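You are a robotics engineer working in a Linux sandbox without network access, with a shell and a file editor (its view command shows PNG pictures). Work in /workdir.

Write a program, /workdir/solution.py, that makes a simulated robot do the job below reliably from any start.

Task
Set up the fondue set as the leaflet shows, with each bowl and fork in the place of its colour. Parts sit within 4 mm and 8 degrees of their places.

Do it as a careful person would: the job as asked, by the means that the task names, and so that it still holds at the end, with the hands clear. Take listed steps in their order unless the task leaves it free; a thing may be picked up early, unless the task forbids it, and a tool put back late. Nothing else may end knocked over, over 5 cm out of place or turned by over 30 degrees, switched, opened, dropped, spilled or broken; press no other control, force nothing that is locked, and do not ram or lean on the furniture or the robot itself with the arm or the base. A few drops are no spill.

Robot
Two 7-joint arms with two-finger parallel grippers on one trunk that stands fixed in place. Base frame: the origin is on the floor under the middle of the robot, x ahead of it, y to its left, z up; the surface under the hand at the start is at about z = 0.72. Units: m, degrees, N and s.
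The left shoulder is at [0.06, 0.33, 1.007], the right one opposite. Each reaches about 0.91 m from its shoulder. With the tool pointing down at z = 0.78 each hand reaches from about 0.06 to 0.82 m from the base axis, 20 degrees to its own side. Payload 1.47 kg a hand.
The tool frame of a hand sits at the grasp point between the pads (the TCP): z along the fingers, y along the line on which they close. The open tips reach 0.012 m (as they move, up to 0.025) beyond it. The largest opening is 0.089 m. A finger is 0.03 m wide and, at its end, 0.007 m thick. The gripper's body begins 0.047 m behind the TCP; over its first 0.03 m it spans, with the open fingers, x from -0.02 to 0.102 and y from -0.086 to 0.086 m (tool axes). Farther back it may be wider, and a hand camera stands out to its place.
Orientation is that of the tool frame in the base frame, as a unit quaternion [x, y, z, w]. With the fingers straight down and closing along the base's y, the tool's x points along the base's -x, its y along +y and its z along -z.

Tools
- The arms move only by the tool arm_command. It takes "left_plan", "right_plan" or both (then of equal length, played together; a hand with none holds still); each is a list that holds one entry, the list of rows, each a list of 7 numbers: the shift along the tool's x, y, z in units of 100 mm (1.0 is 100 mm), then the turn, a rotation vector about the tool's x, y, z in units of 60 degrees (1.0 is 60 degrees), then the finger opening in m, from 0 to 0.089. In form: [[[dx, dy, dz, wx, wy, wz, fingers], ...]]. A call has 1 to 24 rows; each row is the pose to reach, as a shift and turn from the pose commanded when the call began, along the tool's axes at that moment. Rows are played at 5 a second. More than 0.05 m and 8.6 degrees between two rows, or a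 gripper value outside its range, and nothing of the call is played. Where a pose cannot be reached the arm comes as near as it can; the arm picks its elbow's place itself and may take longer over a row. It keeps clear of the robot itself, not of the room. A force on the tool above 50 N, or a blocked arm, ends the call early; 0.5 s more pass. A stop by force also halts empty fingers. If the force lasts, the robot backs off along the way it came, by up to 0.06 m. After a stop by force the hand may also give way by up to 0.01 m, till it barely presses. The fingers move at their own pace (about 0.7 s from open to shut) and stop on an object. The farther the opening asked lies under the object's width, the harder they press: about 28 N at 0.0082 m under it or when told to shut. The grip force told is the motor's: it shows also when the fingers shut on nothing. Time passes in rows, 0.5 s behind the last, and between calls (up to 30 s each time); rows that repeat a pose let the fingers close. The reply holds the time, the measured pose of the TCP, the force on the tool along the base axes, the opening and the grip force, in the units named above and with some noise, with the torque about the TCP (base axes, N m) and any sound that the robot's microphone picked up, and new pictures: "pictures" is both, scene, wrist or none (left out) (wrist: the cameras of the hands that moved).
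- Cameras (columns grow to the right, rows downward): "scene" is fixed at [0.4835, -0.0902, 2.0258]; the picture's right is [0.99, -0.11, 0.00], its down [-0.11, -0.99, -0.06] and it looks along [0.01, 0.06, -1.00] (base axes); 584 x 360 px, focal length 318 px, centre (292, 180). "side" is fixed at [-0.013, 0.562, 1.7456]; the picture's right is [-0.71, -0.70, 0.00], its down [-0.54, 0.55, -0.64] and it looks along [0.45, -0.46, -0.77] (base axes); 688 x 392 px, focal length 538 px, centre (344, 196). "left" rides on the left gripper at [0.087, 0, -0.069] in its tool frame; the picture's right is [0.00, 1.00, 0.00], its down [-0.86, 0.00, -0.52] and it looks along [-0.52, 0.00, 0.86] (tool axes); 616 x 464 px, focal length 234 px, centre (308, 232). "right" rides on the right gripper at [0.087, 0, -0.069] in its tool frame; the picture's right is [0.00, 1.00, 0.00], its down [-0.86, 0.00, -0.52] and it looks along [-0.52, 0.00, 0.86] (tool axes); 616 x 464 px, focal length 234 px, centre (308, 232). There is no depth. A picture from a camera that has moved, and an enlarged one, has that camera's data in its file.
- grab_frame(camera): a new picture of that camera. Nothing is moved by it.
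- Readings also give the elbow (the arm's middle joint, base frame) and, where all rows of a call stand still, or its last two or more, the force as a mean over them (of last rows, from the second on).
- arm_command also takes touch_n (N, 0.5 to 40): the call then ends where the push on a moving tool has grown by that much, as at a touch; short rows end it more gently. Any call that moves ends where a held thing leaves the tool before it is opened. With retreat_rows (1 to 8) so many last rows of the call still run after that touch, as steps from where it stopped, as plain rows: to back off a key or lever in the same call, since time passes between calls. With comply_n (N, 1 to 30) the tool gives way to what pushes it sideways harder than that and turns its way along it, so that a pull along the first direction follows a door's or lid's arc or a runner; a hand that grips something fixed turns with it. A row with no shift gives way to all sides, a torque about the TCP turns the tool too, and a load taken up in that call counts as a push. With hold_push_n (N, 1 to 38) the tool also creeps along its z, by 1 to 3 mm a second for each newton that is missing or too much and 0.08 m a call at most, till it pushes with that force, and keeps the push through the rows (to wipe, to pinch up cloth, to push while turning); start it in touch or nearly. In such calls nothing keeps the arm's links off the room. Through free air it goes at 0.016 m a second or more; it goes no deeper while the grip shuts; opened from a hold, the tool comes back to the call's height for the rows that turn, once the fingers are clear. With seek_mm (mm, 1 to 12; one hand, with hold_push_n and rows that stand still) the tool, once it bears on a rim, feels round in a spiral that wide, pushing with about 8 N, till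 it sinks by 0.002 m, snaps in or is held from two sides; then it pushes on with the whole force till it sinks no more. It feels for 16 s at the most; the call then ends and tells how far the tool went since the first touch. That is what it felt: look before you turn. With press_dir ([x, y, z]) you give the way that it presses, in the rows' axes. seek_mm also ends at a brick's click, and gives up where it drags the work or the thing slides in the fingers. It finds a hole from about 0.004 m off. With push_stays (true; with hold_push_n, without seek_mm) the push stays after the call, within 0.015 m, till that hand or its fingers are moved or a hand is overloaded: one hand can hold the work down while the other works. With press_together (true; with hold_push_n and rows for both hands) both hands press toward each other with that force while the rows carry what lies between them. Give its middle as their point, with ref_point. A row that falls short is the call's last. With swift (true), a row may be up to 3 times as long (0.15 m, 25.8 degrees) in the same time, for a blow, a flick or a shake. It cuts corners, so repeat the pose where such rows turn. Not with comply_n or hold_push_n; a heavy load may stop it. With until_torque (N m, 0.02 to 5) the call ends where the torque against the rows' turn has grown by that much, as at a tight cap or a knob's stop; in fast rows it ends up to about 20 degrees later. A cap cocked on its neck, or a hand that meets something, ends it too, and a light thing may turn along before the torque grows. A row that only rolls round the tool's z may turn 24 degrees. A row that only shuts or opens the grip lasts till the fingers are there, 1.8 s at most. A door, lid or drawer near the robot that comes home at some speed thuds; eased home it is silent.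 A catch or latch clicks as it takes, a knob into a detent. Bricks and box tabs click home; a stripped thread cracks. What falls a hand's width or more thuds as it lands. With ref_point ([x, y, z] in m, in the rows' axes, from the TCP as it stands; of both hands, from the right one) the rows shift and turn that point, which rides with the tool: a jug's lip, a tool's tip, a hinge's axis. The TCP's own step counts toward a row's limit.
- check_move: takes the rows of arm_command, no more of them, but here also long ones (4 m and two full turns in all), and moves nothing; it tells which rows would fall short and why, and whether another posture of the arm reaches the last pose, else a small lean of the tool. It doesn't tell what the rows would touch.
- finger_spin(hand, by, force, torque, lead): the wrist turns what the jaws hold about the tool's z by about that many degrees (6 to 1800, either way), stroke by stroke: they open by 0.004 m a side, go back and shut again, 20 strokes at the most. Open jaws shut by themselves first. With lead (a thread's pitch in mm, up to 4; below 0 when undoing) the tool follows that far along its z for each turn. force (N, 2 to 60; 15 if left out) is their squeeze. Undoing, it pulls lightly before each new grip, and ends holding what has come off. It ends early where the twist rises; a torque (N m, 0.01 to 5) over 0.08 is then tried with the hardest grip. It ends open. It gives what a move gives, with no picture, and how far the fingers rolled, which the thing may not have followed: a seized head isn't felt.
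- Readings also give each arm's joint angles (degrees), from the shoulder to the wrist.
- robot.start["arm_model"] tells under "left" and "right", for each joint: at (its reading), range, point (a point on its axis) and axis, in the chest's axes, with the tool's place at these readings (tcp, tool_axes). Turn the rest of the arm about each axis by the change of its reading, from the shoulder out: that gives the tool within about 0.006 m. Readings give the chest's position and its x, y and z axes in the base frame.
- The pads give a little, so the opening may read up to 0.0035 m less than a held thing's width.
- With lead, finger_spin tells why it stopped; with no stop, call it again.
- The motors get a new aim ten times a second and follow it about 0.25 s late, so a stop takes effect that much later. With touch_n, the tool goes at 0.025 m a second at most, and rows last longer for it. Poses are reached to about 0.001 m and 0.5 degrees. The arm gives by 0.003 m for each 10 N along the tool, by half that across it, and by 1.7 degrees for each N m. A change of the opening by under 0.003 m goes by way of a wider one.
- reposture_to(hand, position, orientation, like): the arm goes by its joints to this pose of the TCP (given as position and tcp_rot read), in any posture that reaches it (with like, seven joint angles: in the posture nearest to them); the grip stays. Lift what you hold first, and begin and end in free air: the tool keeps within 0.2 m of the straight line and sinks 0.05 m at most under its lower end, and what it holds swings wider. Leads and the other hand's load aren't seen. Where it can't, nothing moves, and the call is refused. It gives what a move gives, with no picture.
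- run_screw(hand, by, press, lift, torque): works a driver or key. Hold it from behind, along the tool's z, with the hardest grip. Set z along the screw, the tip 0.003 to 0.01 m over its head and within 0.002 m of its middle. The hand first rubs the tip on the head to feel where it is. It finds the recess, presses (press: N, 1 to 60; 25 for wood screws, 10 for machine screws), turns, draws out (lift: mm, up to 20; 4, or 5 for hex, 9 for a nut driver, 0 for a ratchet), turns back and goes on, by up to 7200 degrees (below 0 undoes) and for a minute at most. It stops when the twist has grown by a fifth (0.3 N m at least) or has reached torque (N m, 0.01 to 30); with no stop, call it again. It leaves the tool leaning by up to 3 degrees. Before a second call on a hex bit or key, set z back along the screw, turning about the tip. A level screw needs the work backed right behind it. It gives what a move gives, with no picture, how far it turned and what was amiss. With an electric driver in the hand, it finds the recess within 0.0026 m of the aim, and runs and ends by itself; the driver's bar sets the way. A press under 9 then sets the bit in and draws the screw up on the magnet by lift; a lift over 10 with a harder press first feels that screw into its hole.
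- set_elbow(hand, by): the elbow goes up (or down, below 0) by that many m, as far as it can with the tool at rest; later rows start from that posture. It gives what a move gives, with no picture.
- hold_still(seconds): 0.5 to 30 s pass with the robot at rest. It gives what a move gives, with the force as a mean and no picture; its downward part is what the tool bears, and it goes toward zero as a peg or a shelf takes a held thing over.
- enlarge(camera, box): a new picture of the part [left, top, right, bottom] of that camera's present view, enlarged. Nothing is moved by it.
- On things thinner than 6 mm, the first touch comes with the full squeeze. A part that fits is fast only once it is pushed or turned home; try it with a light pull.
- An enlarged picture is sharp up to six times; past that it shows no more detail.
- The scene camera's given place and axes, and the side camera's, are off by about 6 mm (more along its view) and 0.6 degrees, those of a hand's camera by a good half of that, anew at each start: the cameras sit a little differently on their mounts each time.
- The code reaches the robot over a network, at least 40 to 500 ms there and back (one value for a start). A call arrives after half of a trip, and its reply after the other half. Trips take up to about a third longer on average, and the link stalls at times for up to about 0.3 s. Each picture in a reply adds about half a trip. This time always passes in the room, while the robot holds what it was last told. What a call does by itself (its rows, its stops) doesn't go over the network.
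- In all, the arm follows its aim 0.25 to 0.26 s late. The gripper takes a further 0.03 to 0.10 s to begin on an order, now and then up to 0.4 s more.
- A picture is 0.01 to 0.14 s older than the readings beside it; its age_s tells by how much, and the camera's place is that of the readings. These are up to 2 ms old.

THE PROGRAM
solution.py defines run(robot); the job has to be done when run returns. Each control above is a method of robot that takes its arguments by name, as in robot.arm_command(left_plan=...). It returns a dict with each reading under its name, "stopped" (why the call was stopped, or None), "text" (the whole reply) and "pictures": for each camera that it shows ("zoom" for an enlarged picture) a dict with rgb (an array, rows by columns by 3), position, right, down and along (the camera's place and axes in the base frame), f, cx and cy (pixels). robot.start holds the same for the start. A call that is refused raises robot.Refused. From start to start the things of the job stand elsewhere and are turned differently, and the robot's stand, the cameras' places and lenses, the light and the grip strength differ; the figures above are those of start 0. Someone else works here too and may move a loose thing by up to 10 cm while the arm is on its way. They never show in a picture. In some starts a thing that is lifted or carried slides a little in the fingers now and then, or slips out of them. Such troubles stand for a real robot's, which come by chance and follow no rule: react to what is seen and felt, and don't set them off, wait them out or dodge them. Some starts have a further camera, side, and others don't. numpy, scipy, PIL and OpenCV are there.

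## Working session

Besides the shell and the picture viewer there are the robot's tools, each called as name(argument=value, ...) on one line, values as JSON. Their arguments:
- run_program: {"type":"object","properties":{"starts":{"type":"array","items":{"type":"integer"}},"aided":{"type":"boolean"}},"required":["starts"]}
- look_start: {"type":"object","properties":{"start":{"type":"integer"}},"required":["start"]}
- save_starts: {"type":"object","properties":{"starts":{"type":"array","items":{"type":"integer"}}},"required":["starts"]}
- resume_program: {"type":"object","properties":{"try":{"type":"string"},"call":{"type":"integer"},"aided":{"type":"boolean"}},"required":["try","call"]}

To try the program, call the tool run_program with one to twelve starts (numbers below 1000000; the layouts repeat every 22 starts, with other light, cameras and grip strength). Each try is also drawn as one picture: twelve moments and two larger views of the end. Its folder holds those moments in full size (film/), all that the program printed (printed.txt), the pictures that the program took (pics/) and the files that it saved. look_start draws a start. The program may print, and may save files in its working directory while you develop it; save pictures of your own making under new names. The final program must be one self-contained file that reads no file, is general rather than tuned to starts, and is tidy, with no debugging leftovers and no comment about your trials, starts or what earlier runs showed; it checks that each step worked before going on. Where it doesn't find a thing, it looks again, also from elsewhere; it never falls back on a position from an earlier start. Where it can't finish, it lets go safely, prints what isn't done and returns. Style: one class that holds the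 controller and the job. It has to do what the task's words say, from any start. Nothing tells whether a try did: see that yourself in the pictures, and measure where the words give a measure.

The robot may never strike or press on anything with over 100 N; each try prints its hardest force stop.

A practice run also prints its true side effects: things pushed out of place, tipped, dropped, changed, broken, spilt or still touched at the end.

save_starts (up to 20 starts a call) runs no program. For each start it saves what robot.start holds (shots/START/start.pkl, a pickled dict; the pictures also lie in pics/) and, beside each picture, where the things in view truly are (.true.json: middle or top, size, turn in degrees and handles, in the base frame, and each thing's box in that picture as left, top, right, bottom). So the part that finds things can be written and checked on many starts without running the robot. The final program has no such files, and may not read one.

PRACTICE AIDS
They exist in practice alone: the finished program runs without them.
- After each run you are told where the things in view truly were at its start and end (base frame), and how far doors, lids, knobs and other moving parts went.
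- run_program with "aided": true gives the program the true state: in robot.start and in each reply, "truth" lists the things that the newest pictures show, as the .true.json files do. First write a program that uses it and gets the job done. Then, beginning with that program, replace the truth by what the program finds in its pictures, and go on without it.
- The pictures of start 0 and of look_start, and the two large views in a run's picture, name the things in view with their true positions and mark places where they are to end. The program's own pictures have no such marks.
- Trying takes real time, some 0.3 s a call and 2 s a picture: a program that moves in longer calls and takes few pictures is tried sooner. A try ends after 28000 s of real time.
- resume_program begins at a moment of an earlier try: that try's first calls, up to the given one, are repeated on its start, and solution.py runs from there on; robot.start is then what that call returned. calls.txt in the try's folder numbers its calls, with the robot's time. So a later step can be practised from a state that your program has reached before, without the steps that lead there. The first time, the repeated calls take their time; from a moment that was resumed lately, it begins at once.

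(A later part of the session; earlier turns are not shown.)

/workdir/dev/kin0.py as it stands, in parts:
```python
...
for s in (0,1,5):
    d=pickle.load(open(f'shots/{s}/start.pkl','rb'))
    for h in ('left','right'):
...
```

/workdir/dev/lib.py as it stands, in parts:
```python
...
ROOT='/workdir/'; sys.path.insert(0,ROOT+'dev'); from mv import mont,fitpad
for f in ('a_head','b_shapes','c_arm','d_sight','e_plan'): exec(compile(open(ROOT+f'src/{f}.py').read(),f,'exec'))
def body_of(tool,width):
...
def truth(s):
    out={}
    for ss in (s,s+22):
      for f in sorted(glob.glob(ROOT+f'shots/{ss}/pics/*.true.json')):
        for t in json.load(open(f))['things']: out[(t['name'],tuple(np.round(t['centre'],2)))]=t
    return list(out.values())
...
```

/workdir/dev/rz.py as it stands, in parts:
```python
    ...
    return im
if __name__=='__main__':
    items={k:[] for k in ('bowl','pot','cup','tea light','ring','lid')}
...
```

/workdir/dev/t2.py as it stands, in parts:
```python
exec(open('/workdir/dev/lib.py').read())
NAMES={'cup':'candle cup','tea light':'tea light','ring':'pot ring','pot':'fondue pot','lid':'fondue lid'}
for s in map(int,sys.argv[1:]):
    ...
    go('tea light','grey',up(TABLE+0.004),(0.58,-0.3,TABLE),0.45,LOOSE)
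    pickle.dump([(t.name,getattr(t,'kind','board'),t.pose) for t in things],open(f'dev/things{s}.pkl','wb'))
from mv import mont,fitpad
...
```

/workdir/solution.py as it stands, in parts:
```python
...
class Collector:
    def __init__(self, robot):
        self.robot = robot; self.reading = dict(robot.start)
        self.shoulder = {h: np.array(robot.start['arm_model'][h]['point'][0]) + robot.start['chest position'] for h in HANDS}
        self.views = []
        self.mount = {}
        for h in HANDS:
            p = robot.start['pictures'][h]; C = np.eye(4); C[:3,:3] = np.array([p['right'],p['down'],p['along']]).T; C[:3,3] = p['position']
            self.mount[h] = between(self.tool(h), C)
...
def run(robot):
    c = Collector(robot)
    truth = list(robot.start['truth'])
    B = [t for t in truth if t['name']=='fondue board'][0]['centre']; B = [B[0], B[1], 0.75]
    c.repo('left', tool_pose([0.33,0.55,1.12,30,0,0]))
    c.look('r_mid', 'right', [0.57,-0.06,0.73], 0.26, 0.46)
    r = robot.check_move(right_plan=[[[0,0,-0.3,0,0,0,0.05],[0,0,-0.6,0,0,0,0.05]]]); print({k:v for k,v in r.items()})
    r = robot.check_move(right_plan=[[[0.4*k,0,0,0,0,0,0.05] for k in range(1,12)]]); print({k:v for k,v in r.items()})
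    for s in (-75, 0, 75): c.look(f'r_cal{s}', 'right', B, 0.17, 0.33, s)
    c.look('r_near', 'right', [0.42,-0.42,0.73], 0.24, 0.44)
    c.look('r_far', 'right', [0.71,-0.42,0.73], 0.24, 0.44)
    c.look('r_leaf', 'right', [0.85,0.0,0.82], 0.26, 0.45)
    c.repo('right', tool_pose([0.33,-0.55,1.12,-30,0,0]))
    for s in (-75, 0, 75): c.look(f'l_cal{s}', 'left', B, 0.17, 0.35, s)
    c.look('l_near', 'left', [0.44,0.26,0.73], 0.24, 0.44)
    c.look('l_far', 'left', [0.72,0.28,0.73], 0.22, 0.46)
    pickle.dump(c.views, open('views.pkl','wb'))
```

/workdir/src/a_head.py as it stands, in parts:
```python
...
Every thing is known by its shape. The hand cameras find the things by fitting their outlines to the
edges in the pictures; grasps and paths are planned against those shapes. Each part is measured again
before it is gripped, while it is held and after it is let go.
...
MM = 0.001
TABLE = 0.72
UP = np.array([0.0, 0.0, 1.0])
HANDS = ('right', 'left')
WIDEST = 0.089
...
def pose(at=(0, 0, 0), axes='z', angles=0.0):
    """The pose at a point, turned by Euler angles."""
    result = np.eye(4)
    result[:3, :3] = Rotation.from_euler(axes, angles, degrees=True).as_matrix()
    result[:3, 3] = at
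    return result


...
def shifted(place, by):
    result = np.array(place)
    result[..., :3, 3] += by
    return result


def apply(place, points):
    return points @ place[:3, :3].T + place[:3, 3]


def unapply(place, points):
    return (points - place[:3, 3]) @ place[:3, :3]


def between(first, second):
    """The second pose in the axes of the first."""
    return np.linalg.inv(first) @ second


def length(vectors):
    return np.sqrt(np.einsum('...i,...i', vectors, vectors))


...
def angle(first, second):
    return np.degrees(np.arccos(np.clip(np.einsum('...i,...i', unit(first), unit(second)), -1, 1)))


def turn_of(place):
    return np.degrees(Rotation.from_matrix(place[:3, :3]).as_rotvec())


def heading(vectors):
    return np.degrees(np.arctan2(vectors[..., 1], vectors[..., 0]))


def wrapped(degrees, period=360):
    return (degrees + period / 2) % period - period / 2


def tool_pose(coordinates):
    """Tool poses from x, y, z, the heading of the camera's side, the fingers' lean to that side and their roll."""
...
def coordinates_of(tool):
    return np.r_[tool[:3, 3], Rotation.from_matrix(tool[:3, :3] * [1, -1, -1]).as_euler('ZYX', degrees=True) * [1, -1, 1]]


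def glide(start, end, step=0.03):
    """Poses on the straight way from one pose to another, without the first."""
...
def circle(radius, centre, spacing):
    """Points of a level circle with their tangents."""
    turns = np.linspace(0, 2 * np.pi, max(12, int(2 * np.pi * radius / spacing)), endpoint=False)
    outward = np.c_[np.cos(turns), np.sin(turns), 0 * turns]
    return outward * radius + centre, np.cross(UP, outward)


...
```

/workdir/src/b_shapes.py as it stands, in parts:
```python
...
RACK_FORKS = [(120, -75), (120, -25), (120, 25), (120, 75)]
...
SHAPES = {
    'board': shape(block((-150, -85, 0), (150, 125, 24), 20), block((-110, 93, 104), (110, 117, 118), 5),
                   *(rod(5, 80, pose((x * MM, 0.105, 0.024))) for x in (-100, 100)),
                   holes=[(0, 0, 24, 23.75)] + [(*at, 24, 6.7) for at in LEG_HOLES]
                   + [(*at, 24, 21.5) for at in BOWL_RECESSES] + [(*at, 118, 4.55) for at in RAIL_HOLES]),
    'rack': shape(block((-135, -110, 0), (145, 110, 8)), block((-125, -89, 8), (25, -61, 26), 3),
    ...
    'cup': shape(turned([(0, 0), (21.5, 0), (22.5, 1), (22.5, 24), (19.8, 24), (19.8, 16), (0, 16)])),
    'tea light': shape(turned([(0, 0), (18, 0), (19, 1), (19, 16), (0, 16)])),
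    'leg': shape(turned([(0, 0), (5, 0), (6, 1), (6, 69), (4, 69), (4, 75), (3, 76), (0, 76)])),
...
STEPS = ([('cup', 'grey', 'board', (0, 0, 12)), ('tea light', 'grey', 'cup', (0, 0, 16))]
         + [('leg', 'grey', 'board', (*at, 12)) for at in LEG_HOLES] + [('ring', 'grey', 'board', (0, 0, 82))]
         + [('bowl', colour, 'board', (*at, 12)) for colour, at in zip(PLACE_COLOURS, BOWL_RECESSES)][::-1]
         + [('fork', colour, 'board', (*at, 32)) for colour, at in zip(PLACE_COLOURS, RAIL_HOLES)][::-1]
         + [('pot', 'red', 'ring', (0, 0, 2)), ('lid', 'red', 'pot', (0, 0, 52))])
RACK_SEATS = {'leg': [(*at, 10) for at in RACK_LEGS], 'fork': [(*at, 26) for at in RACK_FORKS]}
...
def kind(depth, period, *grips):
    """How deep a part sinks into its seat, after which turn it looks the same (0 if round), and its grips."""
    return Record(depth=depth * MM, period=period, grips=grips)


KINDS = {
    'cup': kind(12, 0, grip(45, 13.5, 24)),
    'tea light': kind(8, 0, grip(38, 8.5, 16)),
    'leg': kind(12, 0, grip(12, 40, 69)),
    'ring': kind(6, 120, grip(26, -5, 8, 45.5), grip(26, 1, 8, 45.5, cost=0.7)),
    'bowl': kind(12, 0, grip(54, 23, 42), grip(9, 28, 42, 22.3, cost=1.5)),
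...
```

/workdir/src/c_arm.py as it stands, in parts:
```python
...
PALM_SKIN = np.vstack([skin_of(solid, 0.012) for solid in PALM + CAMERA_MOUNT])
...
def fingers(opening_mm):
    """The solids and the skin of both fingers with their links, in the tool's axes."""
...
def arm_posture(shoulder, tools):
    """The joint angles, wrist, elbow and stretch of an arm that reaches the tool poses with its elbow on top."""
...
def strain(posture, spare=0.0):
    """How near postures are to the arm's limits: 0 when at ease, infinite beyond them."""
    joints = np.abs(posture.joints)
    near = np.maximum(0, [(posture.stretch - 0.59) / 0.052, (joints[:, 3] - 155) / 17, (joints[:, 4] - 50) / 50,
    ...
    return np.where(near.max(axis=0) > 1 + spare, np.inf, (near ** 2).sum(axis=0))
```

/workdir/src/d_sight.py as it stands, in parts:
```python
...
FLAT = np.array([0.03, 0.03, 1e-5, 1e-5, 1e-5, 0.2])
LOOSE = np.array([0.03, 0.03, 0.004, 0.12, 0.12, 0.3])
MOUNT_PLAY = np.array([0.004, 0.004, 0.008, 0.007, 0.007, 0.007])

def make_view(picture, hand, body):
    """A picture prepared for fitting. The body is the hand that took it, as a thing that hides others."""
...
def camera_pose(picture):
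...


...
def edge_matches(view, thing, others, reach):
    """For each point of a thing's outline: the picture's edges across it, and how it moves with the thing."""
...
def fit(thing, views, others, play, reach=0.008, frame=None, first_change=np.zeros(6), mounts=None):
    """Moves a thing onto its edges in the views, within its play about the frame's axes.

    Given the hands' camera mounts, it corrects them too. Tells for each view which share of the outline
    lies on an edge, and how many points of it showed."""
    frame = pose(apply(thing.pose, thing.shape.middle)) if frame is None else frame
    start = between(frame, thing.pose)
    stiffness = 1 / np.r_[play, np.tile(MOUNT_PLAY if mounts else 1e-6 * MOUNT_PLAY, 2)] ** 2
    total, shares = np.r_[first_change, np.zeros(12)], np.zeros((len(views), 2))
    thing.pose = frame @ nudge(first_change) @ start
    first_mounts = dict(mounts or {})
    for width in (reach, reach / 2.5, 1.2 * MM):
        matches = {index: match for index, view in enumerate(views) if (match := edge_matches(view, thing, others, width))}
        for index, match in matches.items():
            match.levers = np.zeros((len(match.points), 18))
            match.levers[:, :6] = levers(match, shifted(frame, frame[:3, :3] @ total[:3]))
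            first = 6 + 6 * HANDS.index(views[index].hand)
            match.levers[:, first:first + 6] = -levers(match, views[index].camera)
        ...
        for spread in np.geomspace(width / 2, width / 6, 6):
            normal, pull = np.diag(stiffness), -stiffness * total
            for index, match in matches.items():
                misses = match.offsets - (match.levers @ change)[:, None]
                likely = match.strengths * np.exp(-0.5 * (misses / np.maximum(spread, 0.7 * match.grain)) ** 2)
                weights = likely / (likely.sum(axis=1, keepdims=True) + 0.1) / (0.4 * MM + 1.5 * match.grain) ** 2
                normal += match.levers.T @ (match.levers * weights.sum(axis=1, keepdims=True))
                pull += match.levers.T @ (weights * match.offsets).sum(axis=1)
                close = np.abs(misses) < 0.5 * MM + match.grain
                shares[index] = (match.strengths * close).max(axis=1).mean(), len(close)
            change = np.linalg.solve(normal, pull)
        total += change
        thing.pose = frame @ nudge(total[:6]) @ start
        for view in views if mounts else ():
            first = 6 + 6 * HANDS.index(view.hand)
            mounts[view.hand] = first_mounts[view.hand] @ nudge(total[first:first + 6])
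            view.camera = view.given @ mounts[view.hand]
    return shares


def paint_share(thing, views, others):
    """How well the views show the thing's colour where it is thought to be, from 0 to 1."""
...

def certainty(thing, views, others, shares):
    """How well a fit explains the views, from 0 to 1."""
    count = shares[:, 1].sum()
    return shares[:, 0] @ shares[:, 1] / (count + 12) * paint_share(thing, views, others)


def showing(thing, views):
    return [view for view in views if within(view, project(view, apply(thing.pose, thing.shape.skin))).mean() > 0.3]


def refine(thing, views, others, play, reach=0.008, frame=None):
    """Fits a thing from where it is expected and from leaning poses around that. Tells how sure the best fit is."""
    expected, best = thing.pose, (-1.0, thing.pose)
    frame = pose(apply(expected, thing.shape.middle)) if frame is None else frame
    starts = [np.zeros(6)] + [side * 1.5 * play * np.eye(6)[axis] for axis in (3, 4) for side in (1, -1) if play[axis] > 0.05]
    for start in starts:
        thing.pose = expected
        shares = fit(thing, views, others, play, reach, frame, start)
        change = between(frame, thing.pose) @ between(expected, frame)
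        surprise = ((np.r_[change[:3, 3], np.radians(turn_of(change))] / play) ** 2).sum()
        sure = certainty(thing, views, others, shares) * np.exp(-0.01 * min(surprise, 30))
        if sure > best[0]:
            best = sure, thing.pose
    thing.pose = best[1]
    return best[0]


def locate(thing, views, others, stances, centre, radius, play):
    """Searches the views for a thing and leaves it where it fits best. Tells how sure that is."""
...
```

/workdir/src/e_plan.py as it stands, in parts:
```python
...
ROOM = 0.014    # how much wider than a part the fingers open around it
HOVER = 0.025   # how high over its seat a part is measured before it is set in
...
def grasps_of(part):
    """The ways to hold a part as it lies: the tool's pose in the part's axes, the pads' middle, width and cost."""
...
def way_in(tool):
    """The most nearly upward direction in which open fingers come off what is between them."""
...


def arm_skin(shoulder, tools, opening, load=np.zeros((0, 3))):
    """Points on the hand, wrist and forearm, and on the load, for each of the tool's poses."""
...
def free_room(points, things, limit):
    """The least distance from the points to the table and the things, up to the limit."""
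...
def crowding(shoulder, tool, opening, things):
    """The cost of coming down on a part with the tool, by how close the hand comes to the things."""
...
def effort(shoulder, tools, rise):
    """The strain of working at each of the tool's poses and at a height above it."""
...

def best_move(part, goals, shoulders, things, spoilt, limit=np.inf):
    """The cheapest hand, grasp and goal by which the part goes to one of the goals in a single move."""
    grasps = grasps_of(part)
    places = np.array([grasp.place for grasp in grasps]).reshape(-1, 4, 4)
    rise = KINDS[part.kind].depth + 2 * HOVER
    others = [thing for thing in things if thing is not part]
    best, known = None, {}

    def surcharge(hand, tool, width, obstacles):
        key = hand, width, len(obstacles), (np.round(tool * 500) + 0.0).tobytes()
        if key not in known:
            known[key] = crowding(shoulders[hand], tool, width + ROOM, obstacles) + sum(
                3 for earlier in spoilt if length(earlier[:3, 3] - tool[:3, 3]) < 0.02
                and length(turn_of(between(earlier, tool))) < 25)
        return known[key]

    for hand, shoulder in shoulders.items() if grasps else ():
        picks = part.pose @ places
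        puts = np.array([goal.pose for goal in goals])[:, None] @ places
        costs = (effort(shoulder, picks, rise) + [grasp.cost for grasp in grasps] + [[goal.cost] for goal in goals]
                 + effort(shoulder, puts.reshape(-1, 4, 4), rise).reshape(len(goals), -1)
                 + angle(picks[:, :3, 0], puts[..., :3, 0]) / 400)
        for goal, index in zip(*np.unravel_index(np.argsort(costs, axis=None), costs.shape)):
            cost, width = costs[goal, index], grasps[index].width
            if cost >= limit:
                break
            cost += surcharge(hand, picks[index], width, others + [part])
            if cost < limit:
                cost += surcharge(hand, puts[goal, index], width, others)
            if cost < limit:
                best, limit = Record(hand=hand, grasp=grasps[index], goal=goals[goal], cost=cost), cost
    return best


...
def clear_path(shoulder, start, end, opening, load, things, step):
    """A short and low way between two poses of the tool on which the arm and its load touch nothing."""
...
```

```bash
cd /workdir; python - <<'E'
s=open('src/d_sight.py').read()
s=s.replace('''    Given the hands' camera mounts, it corrects them too. Tells for each view which share of the outline
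    lies on an edge, and how many points of it showed."""''','''    Given the corrections of the hands' camera mounts, it improves them too."""''')
s=s.replace("    total, shares = np.r_[first_change, np.zeros(12)], np.zeros((len(views), 2))\n","    total = np.r_[first_change, np.zeros(12)]\n")
s=s.replace('''                close = np.abs(misses) < 0.5 * MM + match.grain
                shares[index] = (match.strengths * close).max(axis=1).mean(), len(close)
''','').replace("    return shares\n","")
s=s.replace("        shares = fit(thing, views, others, play, reach, frame, start)","        fit(thing, views, others, play, reach, frame, start)").replace("certainty(thing, views, others, shares) * np.exp","certainty(thing, views, others) * np.exp")
a=s.index('def certainty('); b=s.index('def showing(')
s=s[:a]+'''def certainty(thing, views, others):
    """How well a thing's pose explains the views, from 0 to 1."""
    on_edge = [strength for view in views if (match := edge_matches(view, thing, others, 1.2 * MM))
               for strength in (match.strengths * (np.abs(match.offsets) < 0.4 * MM + match.grain)).max(axis=1)]
    return sum(on_edge) / (len(on_edge) + 8) * paint_share(thing, views, others)


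'''+s[b:]
s=s.replace("MOUNT_PLAY =","SEATED = np.array([0.001, 0.001, 0.0005, 0.015, 0.015, 0.01])\nMOUNT_PLAY =")
s=s.replace("MOUNT_PLAY =","# The same for a held part, about its pads, and for a camera on its mount.\nHELD = np.array([0.002, 0.0007, 0.004, 0.02, 0.08, 0.03])\nMOUNT_PLAY =")
open('src/d_sight.py','w').write(s)

s=open('src/e_plan.py').read()
s=s.replace('''def best_move(part, goals, shoulders, things, spoilt, limit=np.inf):
    """The cheapest hand, grasp and goal by which the part goes to one of the goals in a single move."""
    grasps = grasps_of(part)
''','''def best_move(part, goals, shoulders, things, spoilt, limit=np.inf, held=None):
    """The cheapest hand, grasp and goal by which the part goes to one of the goals in a single move."""
    grasps = [held] if held else grasps_of(part)
''')
s=s.replace("costs = (effort(shoulder, picks, rise) + [grasp","costs = ((0 if held else effort(shoulder, picks, rise)) + [grasp")
s=s.replace("cost += surcharge(hand, picks[index], width, others + [part])","cost += 0 if held else surcharge(hand, picks[index], width, others + [part])")
s=s.replace("if grasps else ():","if grasps and goals else ():")
s+='''

def stances_of(thing, fallen):
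    """The ways in which a thing can stand on the table, or lie there after a fall."""
    period = KINDS[thing.kind].period if thing.kind in KINDS else 360
    if not fallen:
        turns = np.arange(0, period or 1, np.degrees(0.14 * thing.shape.thickness / thing.shape.reach))
        height = {'ring': 0.016}.get(thing.kind, 0.004 * (thing.kind in KINDS))
        return [pose((0, 0, TABLE + height), 'z', turn) for turn in turns]
    return []


def misplacement(part, place):
    """How far (m) and by how many degrees a part is from a pose."""
    change, period = between(place, part.pose), KINDS[part.kind].period
    spin = abs(wrapped(heading(change[:3, 0]), period)) if period else 0
    return length(apply(change, part.shape.middle) - part.shape.middle), max(angle(change[:3, 2], UP), spin)
'''
open('src/e_plan.py','w').write(s)
E
cat > src/f_job.py <<'E'


# ---------------------------------------------------------------- the job

SURE = 0.42
SURVEY = {'right': [(0.42, -0.45, TABLE), (0.72, -0.45, TABLE), (0.84, -0.04, 0.80), (0.52, -0.06, TABLE)],
          'left': [(0.44, 0.24, TABLE), (0.73, 0.27, TABLE)]}
PARKING = {'right': tool_pose([0.33, -0.55, 1.12, -30, 0, 0]), 'left': tool_pose([0.33, 0.55, 1.12, 30, 0, 0])}
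LINE_OF_SIGHT = np.array([-np.sin(np.radians(15)), 0, np.cos(np.radians(15))])
FEELERS = [np.zeros(3)] + [radius * np.array([np.cos(turn), np.sin(turn), 0])
                           for radius in (1.6 * MM,) for turn in np.radians([0, 180, 60, 240, 120, 300])]


class FondueSetter:
    """Drives the arms and sets up the fondue set. A step that goes wrong raises RuntimeError."""

    def __init__(self, robot):
        self.robot = robot
        self.reading = robot.start
        self.shoulders = {hand: np.add(robot.start['arm_model'][hand]['point'][0], robot.start['chest position'])
                          for hand in HANDS}
        self.cameras = {hand: between(self.tool(hand), camera_pose(robot.start['pictures'][hand])) for hand in HANDS}
        self.mounts = {hand: np.eye(4) for hand in HANDS}
        self.openings = dict.fromkeys(HANDS, WIDEST)
        self.active = None
        self.load = None
        self.spoilt = []
        self.parts = [self.new_thing(*step) for step in STEPS]
        self.things = [self.new_thing(name) for name in ('board', 'rack', 'tray', 'leaflet')] + self.parts

    @staticmethod
    def new_thing(name, colour=None, carrier=None, seat=None):
        return Record(kind=name, shape=SHAPES[name], colour=colour, carrier=carrier, seat=seat, pose=None, base=None,
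                      name=f'{colour} {name}' if name in ('bowl', 'fork') else name, last_seen=None, done=False)

    def thing(self, name):
        return next(thing for thing in self.things if thing.name == name)

    def known(self, but=None):
        return [thing for thing in self.things if thing.pose is not None and thing is not but]

    # ------------------------------------------------------------ moving

    def tool(self, hand):
        result = shifted(np.eye(4), self.reading[f'{hand}_position'])
        result[:3, :3] = Rotation.from_quat(self.reading[f'{hand}_tcp_rot']).as_matrix()
        return result

    def play(self, hand, poses, **options):
        """Takes the tool through the poses and lets it settle. Tells why it stopped early, if it did."""
        poses = [*poses, poses[-1]]
        for first in range(0, len(poses), 24):
            steps = [between(self.tool(hand), place) for place in poses[first:first + 24]]
            rows = [[*(step[:3, 3] / 0.1).tolist(), *(turn_of(step) / 60).tolist(), self.openings[hand]] for step in steps]
            self.reading = self.robot.arm_command(**{f'{hand}_plan': [rows]}, pictures='none', **options)
            if self.load:
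                self.check_load()
            if self.reading['stopped']:
                return self.reading['stopped']
        return None

    def slide(self, hand, target, step=0.02, **options):
        return self.play(hand, glide(self.tool(hand), target, step), **options)

    def set_fingers(self, hand, opening):
        self.openings[hand] = float(opening)
        self.play(hand, [self.tool(hand)] * 2)

    def has_reached(self, hand, target, distance=0.008):
        error = between(self.tool(hand), target)
        return length(error[:3, 3]) < distance and length(turn_of(error)) < 3

    def travel(self, hand, target):
        """Takes the tool to a pose on a way that is clear, with the other arm out of the way."""
        if self.active != hand:
            if self.active:
                self.travel(self.active, PARKING[self.active])
            self.active = hand
        carried, opening = np.zeros((0, 3)), max(self.openings[hand], self.reading[f'{hand}_width'])
        if self.load:
            carried = apply(np.linalg.inv(self.load.grasp.place), self.load.part.shape.skin)
            carried = np.vstack([carried, carried - 0.01 * target[2, :3]])
        for _ in range(3):
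            path = clear_path(self.shoulders[hand], self.tool(hand), target, opening, carried,
                              self.known(self.load and self.load.part), 0.025 if self.load else 0.038)
            if path is None:
                break
            self.play(hand, path)
            if self.has_reached(hand, target):
                return
            self.straighten(hand)
        self.spoilt.append(target)
        raise RuntimeError(f'the {hand} hand found no way')

    def straighten(self, hand):
        """Gives the arm its usual posture where the tool is."""
        tool = self.tool(hand)
        try:
            self.reading = self.robot.reposture_to(
                hand=hand, position=tool[:3, 3].tolist(), orientation=Rotation.from_matrix(tool[:3, :3]).as_quat().tolist(),
                like=arm_posture(self.shoulders[hand], tool[None]).joints[0].tolist())
        except self.robot.Refused:
            pass

    # ------------------------------------------------------------ looking

    def view(self, hand, points):
        """A picture of the hand's camera, enlarged to the points."""
        plain = self.robot.start['pictures'][hand]
        local = unapply(self.tool(hand) @ self.cameras[hand] @ self.mounts[hand], points)
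        pixels = local[:, :2] / np.maximum(local[:, 2:], 0.02) * plain['f'] + [plain['cx'], plain['cy']]
        size = np.array(plain['rgb'].shape[1::-1])
        box = np.r_[np.clip(pixels.min(axis=0) - 10, 0, size - 100), np.clip(pixels.max(axis=0) + 10, 100, size)]
        picture = self.robot.enlarge(camera=hand, box=box.astype(int).tolist())['pictures']['zoom']
        body = Record(pose=camera_pose(picture) @ np.linalg.inv(self.cameras[hand]),
                      shape=Record(solids=fingers(round(self.reading[f'{hand}_width'] / MM))[0]))
        view = make_view(picture, hand, body)
        view.camera = view.given @ self.mounts[hand]
        return view

    def look_at(self, spot, radius, hand=None, swing=0):
        """A view of the surroundings of a spot, with the camera as near to the given swing as the arm allows."""
        spot, distance = np.array(spot), max(0.24, 1.85 * radius)
        hand = hand or min(HANDS, key=lambda name: length(spot - self.shoulders[name]) - 0.1 * (name == self.active))
        shoulder = self.shoulders[hand]
        choices = np.array(list(itertools.product(range(-90, 91, 15), range(0, 51, 10), (1, 1.25))), float)
        tools = tool_pose(np.c_[np.zeros((len(choices), 3)), choices[:, 0] + heading(spot - shoulder), choices[:, 1],
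                                np.zeros(len(choices))])
        tools[:, :3, 3] = spot - np.einsum('nij,nj->ni', tools[:, :3, :3],
                                           LINE_OF_SIGHT * distance * choices[:, 2:] + self.cameras[hand][:3, 3])
        costs = (strain(arm_posture(shoulder, tools)) + np.abs(choices[:, 0] - swing) / 40 + np.abs(choices[:, 1] - 15) / 40
                 + 3 * choices[:, 2])
        for index in np.argsort(costs)[:np.isfinite(costs).sum()]:
            if free_room(arm_skin(shoulder, tools[[index]], WIDEST), self.known(), 0.03) >= 0.03:
                self.openings[hand] = WIDEST
                self.travel(hand, tools[index])
                return self.view(hand, circle(radius, spot, 0.02)[0])
        raise RuntimeError(f'the {hand} hand cannot look there')

    def carry_along(self, thing, before):
        """Moves what sits in a thing as the thing has moved from an earlier pose."""
        for part in self.known():
            if part.base is thing:
                earlier, part.pose = part.pose, thing.pose @ between(before, part.pose)
                self.carry_along(part, earlier)

    def measure(self, thing, views, play, reach=0.008, frame=None):
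        """Corrects a thing's pose by the views. Tells whether they show it about where it was expected."""
        before = thing.pose
        if refine(thing, views, self.known(), play, reach, frame) < SURE:
            thing.pose = before
            return False
        self.carry_along(thing, before)
        return True

    def seats_for(self, part):
        """The free seats that a part of this kind fits, as the carrier and the place in it."""
        seats = [(self.thing(other.carrier), other.seat) for other in self.parts if other.kind == part.kind]
        seats += [(self.thing('rack'), seat) for seat in RACK_SEATS.get(part.kind, ())]
        return [(base, seat) for base, seat in seats if base.pose is not None and (base.done or base.kind not in KINDS)
                and not any(length(other.pose[:3, 3] - self.seat_pose(base, seat)[:3, 3]) < 0.008
                            for other in self.known(part) if other.kind == part.kind)]

    def seat_pose(self, base, seat, spin=0):
        along = heading(base.pose[:3, 1]) if base.kind == 'rack' else heading(self.thing('board').pose[:3, 0])
        return pose(apply(base.pose, np.array(seat) * MM), 'z', along + spin)

    def search(self, thing, views, centre, radius, fallen=False):
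        """Searches the views for a thing, in its seats and within a radius of the centre."""
        others, before = self.known(thing), thing.last_seen
        sure, place, thing.base = 0, None, None
        for base, seat in self.seats_for(thing) if thing.kind in RACK_SEATS else ():
            thing.pose = self.seat_pose(base, seat)
            if (score := refine(thing, showing(thing, views), others, SEATED, 0.004)) > max(sure, SURE):
                sure, place, thing.base = score, thing.pose, base
        thing.pose = place
        if place is None and (fallen or thing.kind not in RACK_SEATS):
            sure = locate(thing, views, others, stances_of(thing, fallen), np.array(centre), radius,
                          LOOSE if thing.kind in KINDS else FLAT * [1, 1, 300, 1, 1, 1])
        if sure < SURE:
            thing.pose = None
        elif before is not None and thing.kind not in KINDS:
            self.carry_along(thing, before)
        return thing.pose is not None

    def lose(self, thing):
        thing.last_seen, thing.pose, thing.done = thing.pose, None, False

    def find(self, thing):
        """Looks for a thing around where it was last seen, then all over the table, each from several sides."""
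        spots = [(spot, 0.25, swing) for swing in (45, -45) for hand in HANDS for spot in SURVEY[hand]]
        if thing.last_seen is not None:
            near = np.r_[apply(thing.last_seen, thing.shape.middle)[:2], TABLE + 0.02]
            spots = [(near, 0.12 + thing.shape.reach, swing) for swing in (0, 70, -70)] + spots
        for spot, radius, swing in spots:
            try:
                view = self.look_at(spot, radius, swing=swing)
            except RuntimeError:
                continue
            if self.search(thing, [view], spot, radius) or self.search(thing, [view], spot, radius, fallen=True):
                return
        raise RuntimeError(f'the {thing.name} is not to be seen')

    def survey(self):
        """Looks the table over, calibrates the hand cameras on the board and finds all things."""
        views = [self.look_at(spot, 0.25, hand) for hand in HANDS for spot in SURVEY[hand]]
        board = self.thing('board')
        if not self.search(board, views[3:5], (0.57, -0.05, TABLE), 0.3):
            self.find(board)
        middle = apply(board.pose, board.shape.middle) - 0.03 * UP
        close = [self.look_at(middle, 0.18, hand, swing) for hand in HANDS[::-1] for swing in (-75, 0, 75)]
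        board.pose[2, 3] = TABLE
        for reach in (0.015, 0.004):
            fit(board, close, [], FLAT, reach, mounts=self.mounts)
        if certainty(board, close, []) < 0.6:
            raise RuntimeError('the cameras could not be calibrated on the board')
        for view in views:
            view.camera = view.given @ self.mounts[view.hand]
        missing = [thing for thing in sorted(self.things[1:], key=lambda thing: -thing.shape.reach)
                   if not self.search(thing, views, (0.6, -0.1, TABLE), 0.65)]
        for thing in missing:
            self.find(thing)

    # ------------------------------------------------------------ handling

    def goals_in(self, base, seat, spins):
        return [Record(base=base, seat=seat, spin=spin, cost=0.0, pose=self.seat_pose(base, seat, spin)) for spin in spins]

    def plan(self, part, held=None):
        """The next move for a part: into its place, or to a stop on the way from which that is easier."""
        shoulders = {held.hand: self.shoulders[held.hand]} if held else self.shoulders
        finals = self.goals_in(self.thing(part.carrier), part.seat, range(0, 360, KINDS[part.kind].period or 10))
        move = best_move(part, finals, shoulders, self.known(), self.spoilt, held=held and held.grasp)
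        limit = move.cost if move else np.inf
        for stops in self.stops_for(part) if limit > 4 else ():
            first = best_move(part, stops, shoulders, self.known(), self.spoilt, limit - 3, held and held.grasp)
            if first:
                parked = Record(**{**vars(part), 'pose': first.goal.pose})
                second = best_move(parked, finals, self.shoulders, self.known(part), self.spoilt, limit - 2 - first.cost)
                if second:
                    move, limit = first, 2 + first.cost + second.cost
        if not move:
            raise RuntimeError(f'no hand can bring the {part.name} to its place')
        return move

    def stops_for(self, part):
        """Places where a part can wait to be gripped anew, in groups that serve the next move alike."""
        period = KINDS[part.kind].period
        for base, seat in self.seats_for(part):
            for spin in range(0, period or 1, 30):
                yield self.goals_in(base, seat, range(spin, spin + 360, period or 10))

    def pick(self, part):
        """Measures a part from close above, grips it and lifts it."""
        for _ in range(4):
            move = self.plan(part)
            hand, grasp, expected = move.hand, move.grasp, part.pose
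            self.openings[hand] = grasp.width + ROOM
            self.travel(hand, self.above(part, grasp))
            skin = apply(part.pose, part.shape.skin)
            view = self.view(hand, np.vstack([skin, circle(part.shape.thickness / 2 + 0.02, skin.mean(axis=0), 0.01)[0]]))
            if not self.measure(part, [view], 2 * SEATED if part.base else LOOSE):
                self.lose(part)
                raise RuntimeError(f'the {part.name} is not where it was')
            target = part.pose @ grasp.place
            if length(apply(part.pose, part.shape.skin) - skin).max() < 0.012 and np.isfinite(
                    crowding(self.shoulders[hand], target, self.openings[hand], self.known())):
                break
        else:
            raise RuntimeError(f'the {part.name} cannot be measured')
        self.slide(hand, shifted(self.above(part, grasp), -0.02 * way_in(target)))
        self.slide(hand, target, 0.01, touch_n=4)
        if self.has_reached(hand, target, 0.0035):
            self.set_fingers(hand, 0)
        if abs(self.reading[f'{hand}_width'] - grasp.width) > 0.0045:
            self.spoilt.append(target)
            self.set_fingers(hand, grasp.width + ROOM)
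            self.slide(hand, self.above(part, grasp))
            raise RuntimeError(f'the grip on the {part.name} missed')
        grasp.place = grasp.place @ pose(between(target, self.tool(hand))[:3, 3] * [1, 0, 1])
        self.load = Record(part=part, hand=hand, grasp=grasp, width=self.reading[f'{hand}_width'])
        rise = HOVER + (KINDS[part.kind].depth if part.base else 0.01)
        part.base, part.done = None, False
        if self.slide(hand, shifted(self.tool(hand), rise * UP), 0.01, touch_n=20):
            raise RuntimeError(f'the {part.name} does not come free')
        return move

    def above(self, part, grasp):
        """The tool's pose on its way to a grasp, with the fingertips well over the part."""
        tool = part.pose @ grasp.place
        tips = apply(tool, fingers(round(grasp.width / MM))[1])[:, 2].min()
        return shifted(tool, (apply(part.pose, part.shape.skin)[:, 2].max() - tips + 0.03) * way_in(tool))

    def check_load(self):
        """Follows the held part with the tool, and notices when the fingers have lost it."""
        load = self.load
        load.part.pose = self.tool(load.hand) @ np.linalg.inv(load.grasp.place)
        if self.reading[f'{load.hand}_width'] < 0.4 * load.width:
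            self.load = None
            self.lose(load.part)
            raise RuntimeError(f'the {load.part.name} slipped out of the fingers')

    def sight_in(self, goal):
        """Measures the seat and the held part in one picture. Tells the tool's pose that seats the part."""
        part, hand, grasp = self.load.part, self.load.hand, self.load.grasp
        mouth = goal.pose[:3, 3] + KINDS[part.kind].depth * UP
        view = self.view(hand, np.vstack([apply(part.pose, part.shape.skin), circle(0.07, mouth, 0.01)[0]]))
        carrier = goal.base if goal.base.kind not in KINDS else self.thing('board')
        if not self.measure(carrier, [view], FLAT * [0.03, 0.03, 1, 1, 1, 0.03], 0.004, pose(mouth)):
            raise RuntimeError(f'the {carrier.name} is not where it was')
        tool = view.body.pose
        part.pose = tool @ np.linalg.inv(grasp.place)
        pads = pose(apply(tool, grasp.contact), 'z', heading(tool[:3, 1]) - 90)
        if not self.measure(part, [view], HELD, 0.008, pads):
            raise RuntimeError(f'the {part.name} is not to be seen in the hand')
        grasp.place = between(part.pose, tool)
        goal.pose = self.seat_pose(goal.base, goal.seat, goal.spin)
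        return goal.pose @ grasp.place

    def set_in(self, seated, depth):
        """Lowers the held part into its seat, and feels around if it lands on the rim. Tells whether it went in."""
        hand = self.load.hand
        for aside in FEELERS:
            self.slide(hand, shifted(seated, aside + (depth + 0.003) * UP), 0.01)
            sinks = np.arange(0, depth + 0.0041, 0.002 if depth < 0.02 else 0.005)
            self.play(hand, [shifted(seated, aside * np.clip((0.065 - sink) / 0.025, 0, 1) + (depth - sink) * UP)
                             for sink in sinks], touch_n=5)
            if self.tool(hand)[2, 3] - seated[2, 3] < 0.45 * depth:
                return True
        self.slide(hand, shifted(seated, (depth + HOVER) * UP), 0.01)
        return False

    def put(self, goal):
        """Brings the held part over its seat, sets it in and lets go."""
        part, hand, grasp = self.load.part, self.load.hand, self.load.grasp
        depth = KINDS[part.kind].depth
        self.travel(hand, shifted(goal.pose @ grasp.place, (depth + HOVER) * UP))
        for _ in range(3):
            seated = self.sight_in(goal)
            self.slide(hand, shifted(seated, (depth + 0.008) * UP), 0.01)
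            if self.set_in(self.sight_in(goal), depth):
                break
        else:
            raise RuntimeError(f'the {part.name} does not go into its seat')
        self.let_go()
        part.pose, part.base = goal.pose, goal.base
        self.check_seat(part, goal, self.view(hand, np.vstack([apply(part.pose, part.shape.skin),
                                                               circle(0.05, part.pose[:3, 3], 0.01)[0]])))

    def let_go(self):
        load, self.load = self.load, None
        self.set_fingers(load.hand, load.grasp.width + ROOM)
        self.slide(load.hand, self.above(load.part, load.grasp), 0.01)

    def check_seat(self, part, goal, view):
        """Measures a part that was let go, and notes whether it sits in its place."""
        if not self.measure(part, [view], 3 * SEATED):
            self.lose(part)
            raise RuntimeError(f'the {part.name} is not where it was set')
        distance, turn = misplacement(part, goal.pose)
        if distance > 0.0035 or turn > 6:
            part.base = None
            raise RuntimeError(f'the {part.name} does not sit properly')
        part.pose = pose(np.r_[part.pose[:2, 3], goal.pose[2, 3]], 'z', heading(part.pose[:3, 0]))
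        self.measure(part, [view], SEATED * [1, 1, 0.01, 0.01, 0.01, 1], 0.003)
        distance, turn = misplacement(part, self.seat_pose(self.thing(part.carrier), part.seat))
        part.done = distance < 0.0035 and turn < 6

    def set_up(self, part):
        """Brings a part to its place, starting over after each setback."""
        self.spoilt = []
        for _ in range(8):
            try:
                if part.pose is None:
                    self.find(part)
                if not part.done:
                    self.put(self.pick(part).goal)
                if part.done:
                    return
            except RuntimeError as setback:
                print(f'Setback: {setback}.')
                if self.load:
                    raise
        raise RuntimeError(f'the {part.name} could not be set in its place')

    def work(self):
        try:
            self.survey()
            for part in self.parts:
                self.set_up(part)
            self.travel(self.active, PARKING[self.active])
        except (RuntimeError, self.robot.Refused) as trouble:
            print(f'Stopped: {trouble}.')
        left_over = [part.name for part in self.parts if not part.done]
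        print(f'Not done: {", ".join(left_over)}.' if left_over else 'The fondue set is set up.')


def run(robot):
    FondueSetter(robot).work()
E
cat > dev/build.sh <<'E'
#!/bin/bash
# usage: build.sh [extra dev files...]
cd /workdir; cat src/a_head.py src/b_shapes.py src/c_arm.py src/d_sight.py src/e_plan.py src/f_job.py "$@" > solution.py; python -m py_compile solution.py && wc -l solution.py
E
chmod +x dev/build.sh
sed -i "s/'d_sight','e_plan')/'d_sight','e_plan','f_job')/" dev/lib.py
cat > dev/p1.py <<'E'
# offline planning over the true layouts
exec(open('/workdir/dev/lib.py').read())
NAMES={'cup':'candle cup','tea light':'tea light','ring':'pot ring','pot':'fondue pot','lid':'fondue lid'}
def world(s):
    R=Record(start=pickle.load(open(ROOT+f'shots/{s}/start.pkl','rb')),Refused=KeyError)
    J=FondueSetter(R); T=truth(s); get=lambda n:[t for t in T if t['name']==n]
    b=get('fondue board')[0]; J.thing('board').pose=pose((*b['centre'][:2],TABLE),'z',b['yaw'])@pose((0,-0.02,0))
    f=[t for t in T if 'fork' in t['name'] and t['name'][0] in 'yrg'][0]; k={'y':3,'r':1,'g':0}[f['name'][0]]
    rack=J.thing('rack'); rack.pose=pose((*f['centre'][:2],TABLE),'z',f['yaw']+90)@pose((-0.12,-RACK_FORKS[k][1]*MM,0))
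    r=get('pot ring')[0]; J.thing('tray').pose=pose((*r['centre'][:2],TABLE),'z',r['yaw']+90)@pose((-0.0715,-0.062,0))
    if os.path.exists(ROOT+f'dev/things{s}.pkl'): J.thing('leaflet').pose=[p for n,k,p in pickle.load(open(ROOT+f'dev/things{s}.pkl','rb')) if n=='leaflet'][0]
    else: J.thing('leaflet').pose=pose((b['centre'][0]+0.2,b['centre'][1]+0.05,TABLE))
    legs=iter(RACK_SEATS['leg'])
    for p in J.parts:
        if p.kind=='leg': p.pose=J.seat_pose(rack,next(legs)); p.base=rack
        elif p.kind=='fork': p.pose=J.seat_pose(rack,RACK_SEATS['fork'][('green','red','blue','yellow').index(p.colour)]); p.base=rack
        else:
            t=get(NAMES.get(p.kind,f'{p.colour} dip bowl'))
            if not t: print('  no truth for',p.name); p.done=True; continue
            t=t[0]; p.pose=pose(t['centre'],'z',t['yaw'])@pose(-p.shape.middle)
            if p.pose[2,3]<TABLE: p.pose[2,3]=TABLE
    return J
if __name__=='__main__':
  for s in map(int,sys.argv[1:]):
    J=world(s); out=[]; t0=time.time(); here={h:PARKING[h] for h in HANDS}
    for p in J.parts:
        for k in range(3):
            if p.done: break
            try: m=J.plan(p)
            except RuntimeError as e: out.append(f'{p.name}:FAIL'); p.pose=J.seat_pose(J.thing(p.carrier),p.seat); p.done=True; break
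            sh=J.shoulders[m.hand]; hov=J.above(p,m.grasp); flag=''
            if clear_path(sh,here[m.hand],hov,m.grasp.width+ROOM,np.zeros((0,3)),J.known(),0.03) is None: flag+='!go'
            d=KINDS[p.kind].depth; c=apply(np.linalg.inv(m.grasp.place),p.shape.skin); A=shifted(p.pose@m.grasp.place,UP*(HOVER+(d if p.base else 0.01))); B=shifted(m.goal.pose@m.grasp.place,UP*(d+HOVER))
            path=clear_path(sh,A,B,m.grasp.width,np.vstack([c,c-0.01*B[2,:3]]),J.known(p),0.03)
            if path is None: flag+='!carry'
            p.pose=m.goal.pose; p.base=m.goal.base; here={h:PARKING[h] for h in HANDS}; here[m.hand]=J.above(p,m.grasp)
            dd,tt=misplacement(p,J.seat_pose(J.thing(p.carrier),p.seat)); p.done=dd<0.003 and tt<5
            out.append(f"{p.name.replace(' ','')[:2] if p.kind not in('bowl','fork') else p.name[0]+p.kind[0].upper()}:{m.hand[0]}{coordinates_of(m.grasp.place)[4]:.0f}{'w' if m.grasp.width<0.01 and p.kind=='bowl' else ''}/{m.cost:.1f}{'' if p.done else '>>'}{flag}")
    print(s,f'{time.time()-t0:.0f}s',' '.join(out),flush=True)
E
python dev/p1.py 0 1 2 3 4 5 6 7 8 9 10 > /tmp/a.txt & timeout 560 python dev/p1.py 11 12 13 14 15 16 17 18 19 20 21 > /tmp/b.txt; wait; cat /tmp/a.txt /tmp/b.txt
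```

```text
Still running in the background as job /tmp/bash_jobs.1000/7e83e07dbf54 (pid 2531).
```

```bash
cat /tmp/a.txt /tmp/b.txt; ps aux | grep p1.py | head
```

```text
0 113s cu:r-10/0.1 te:r-20/0.2 le:r-0/0.0 le:l-0/0.0 le:r10/0.1 ri:r-0/0.1 bB:r20/0.2 gB:r-10/0.2 yB:l-10/0.3 rB:r-10/0.1 bF:l10/0.3 gF:l-0/0.2 yF:l-0/0.2 rF:l-0/0.2 po:r-0/0.0 li:r-0/0.0
1 212s cu:r-10/0.0 te:r-0/0.0 le:r-0/0.0 le:r-0/0.0 le:l-0/0.0 ri:r-0/0.3 bB:r-0/0.0 gB:l10/0.3 yB:l40w/4.9 rB:r10/0.0 bF:l20/0.4 gF:l30/0.6 yF:l30/0.9 rF:l-40/1.5 po:r-0/0.4 li:r-0/0.1
2 163s cu:r-10/0.1 te:r-0/0.0 le:r-0/0.0 le:l-0/0.0 le:l-0/0.0 ri:r-0/0.1 bB:l-0/0.0 gB:l10/0.2 yB:l10/0.5 rB:r10/0.1 bF:l10/0.3 gF:l20/0.4 yF:l20/0.4 rF:l30/0.6 po:r-0/0.4 li:r-0/0.0
3 82s cu:r-10/0.1 te:r40/1.5 le:r10/0.1 le:l-0/0.0 le:l10/0.1 ri:r-0/0.0 bB:l20/0.3 gB:l-40w/3.3 yB:r10/0.3 rB:l-10/0.0 bF:l-40/2.3 gF:l-40/1.5 yF:l30/0.7 rF:l30/0.5 po:l-0/0.1 li:r-10/0.1
11 108s cu:l10/0.1 te:r-20/0.2 le:r-0/0.0 le:l-0/0.0 le:l-0/0.0 ri:r-0/0.0 bB:l-10/0.1 gB:r10/0.3 yB:l10/0.2 rB:l30/0.9 bF:l20/0.3 gF:l20/0.2 yF:l10/0.2 rF:l10/0.0 po:r-0/0.2 li:r-0/0.0
agent     2565  0.0  0.0   4320  2676 ?        S    06:58   0:00 grep p1.py
```

```bash
cd /workdir; pkill -f p1.py; python -m cProfile -s tottime dev/p1.py 0 2>&1 | head -30 | cut -c1-150; python -c "
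exec(open('dev/lib.py').read())
print(len(PALM_SKIN),len(fingers(50)[1]),{k:len(v.skin) for k,v in SHAPES.items()})"
```

```text
0 53s cu:r-10/0.1 te:r-20/0.2 le:r-0/0.0 le:l-0/0.0 le:r10/0.1 ri:r-0/0.1 bB:r20/0.2 gB:r-10/0.2 yB:l-10/0.3 rB:r-10/0.1 bF:l10/0.3 gF:l-0/0.2 yF:l-0/
         5468838 function calls (5452646 primitive calls) in 54.015 seconds

   Ordered by: internal time

   ncalls  tottime  percall  cumtime  percall filename:lineno(function)
   125476   20.708    0.000   20.708    0.000 {method 'reduce' of 'numpy.ufunc' objects}
    28537   11.273    0.000   11.273    0.000 a_head:54(unapply)
     1582   11.168    0.007   44.844    0.028 d_sight:212(gap_to)
     1878    2.347    0.001    4.696    0.003 c_arm:32(arm_posture)
     1582    0.972    0.001   45.896    0.029 e_plan:49(free_room)
     1115    0.867    0.001    2.121    0.002 e_plan:39(arm_skin)
   102002    0.609    0.000    0.609    0.000 {built-in method numpy._core._multiarray_umath.c_einsum}
    22770    0.540    0.000    1.447    0.000 numeric.py:1556(cross)
    28537    0.472    0.000    1.202    0.000 a_head:141(distance_to)
   101954    0.363    0.000    1.095    0.000 a_head:63(length)
    17248    0.359    0.000    0.478    0.000 _index_tricks_impl.py:344(__getitem__)
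       16    0.290    0.018    0.832    0.052 e_plan:10(grasps_of)
   136620    0.256    0.000    0.403    0.000 numeric.py:1420(normalize_axis_tuple)
    62082    0.222    0.000    0.222    0.000 {method 'astype' of 'numpy.ndarray' objects}
    68310    0.174    0.000    0.656    0.000 numeric.py:1482(moveaxis)
    15707    0.157    0.000    0.245    0.000 a_head:28(pose)
    13237    0.157    0.000    0.175    0.000 shape_base.py:380(stack)
    25967    0.130    0.000    0.130    0.000 _methods.py:98(_clip)
    31830    0.128    0.000    0.128    0.000 a_head:50(apply)
   155490    0.113    0.000    0.113    0.000 {built-in method numpy.array}
     1404    0.110    0.000    0.128    0.000 a_head:87(tool_pose)
    13755    0.109    0.000    0.262    0.000 a_head:67(unit)
   416330    0.080    0.000    0.086    0.000 {built-in method builtins.isinstance}
   510010    0.076    0.000    0.076    0.000 einsumfunc.py:1049(_einsum_dispatcher)
996 732 {'board': 1686, 'rack': 1850, 'tray': 1630, 'leaflet': 1998, 'cup': 370, 'tea light': 195, 'leg': 240, 'ring': 480, 'bowl': 686, 'fork': 300, 'pot': 1144, 'lid': 589}
```

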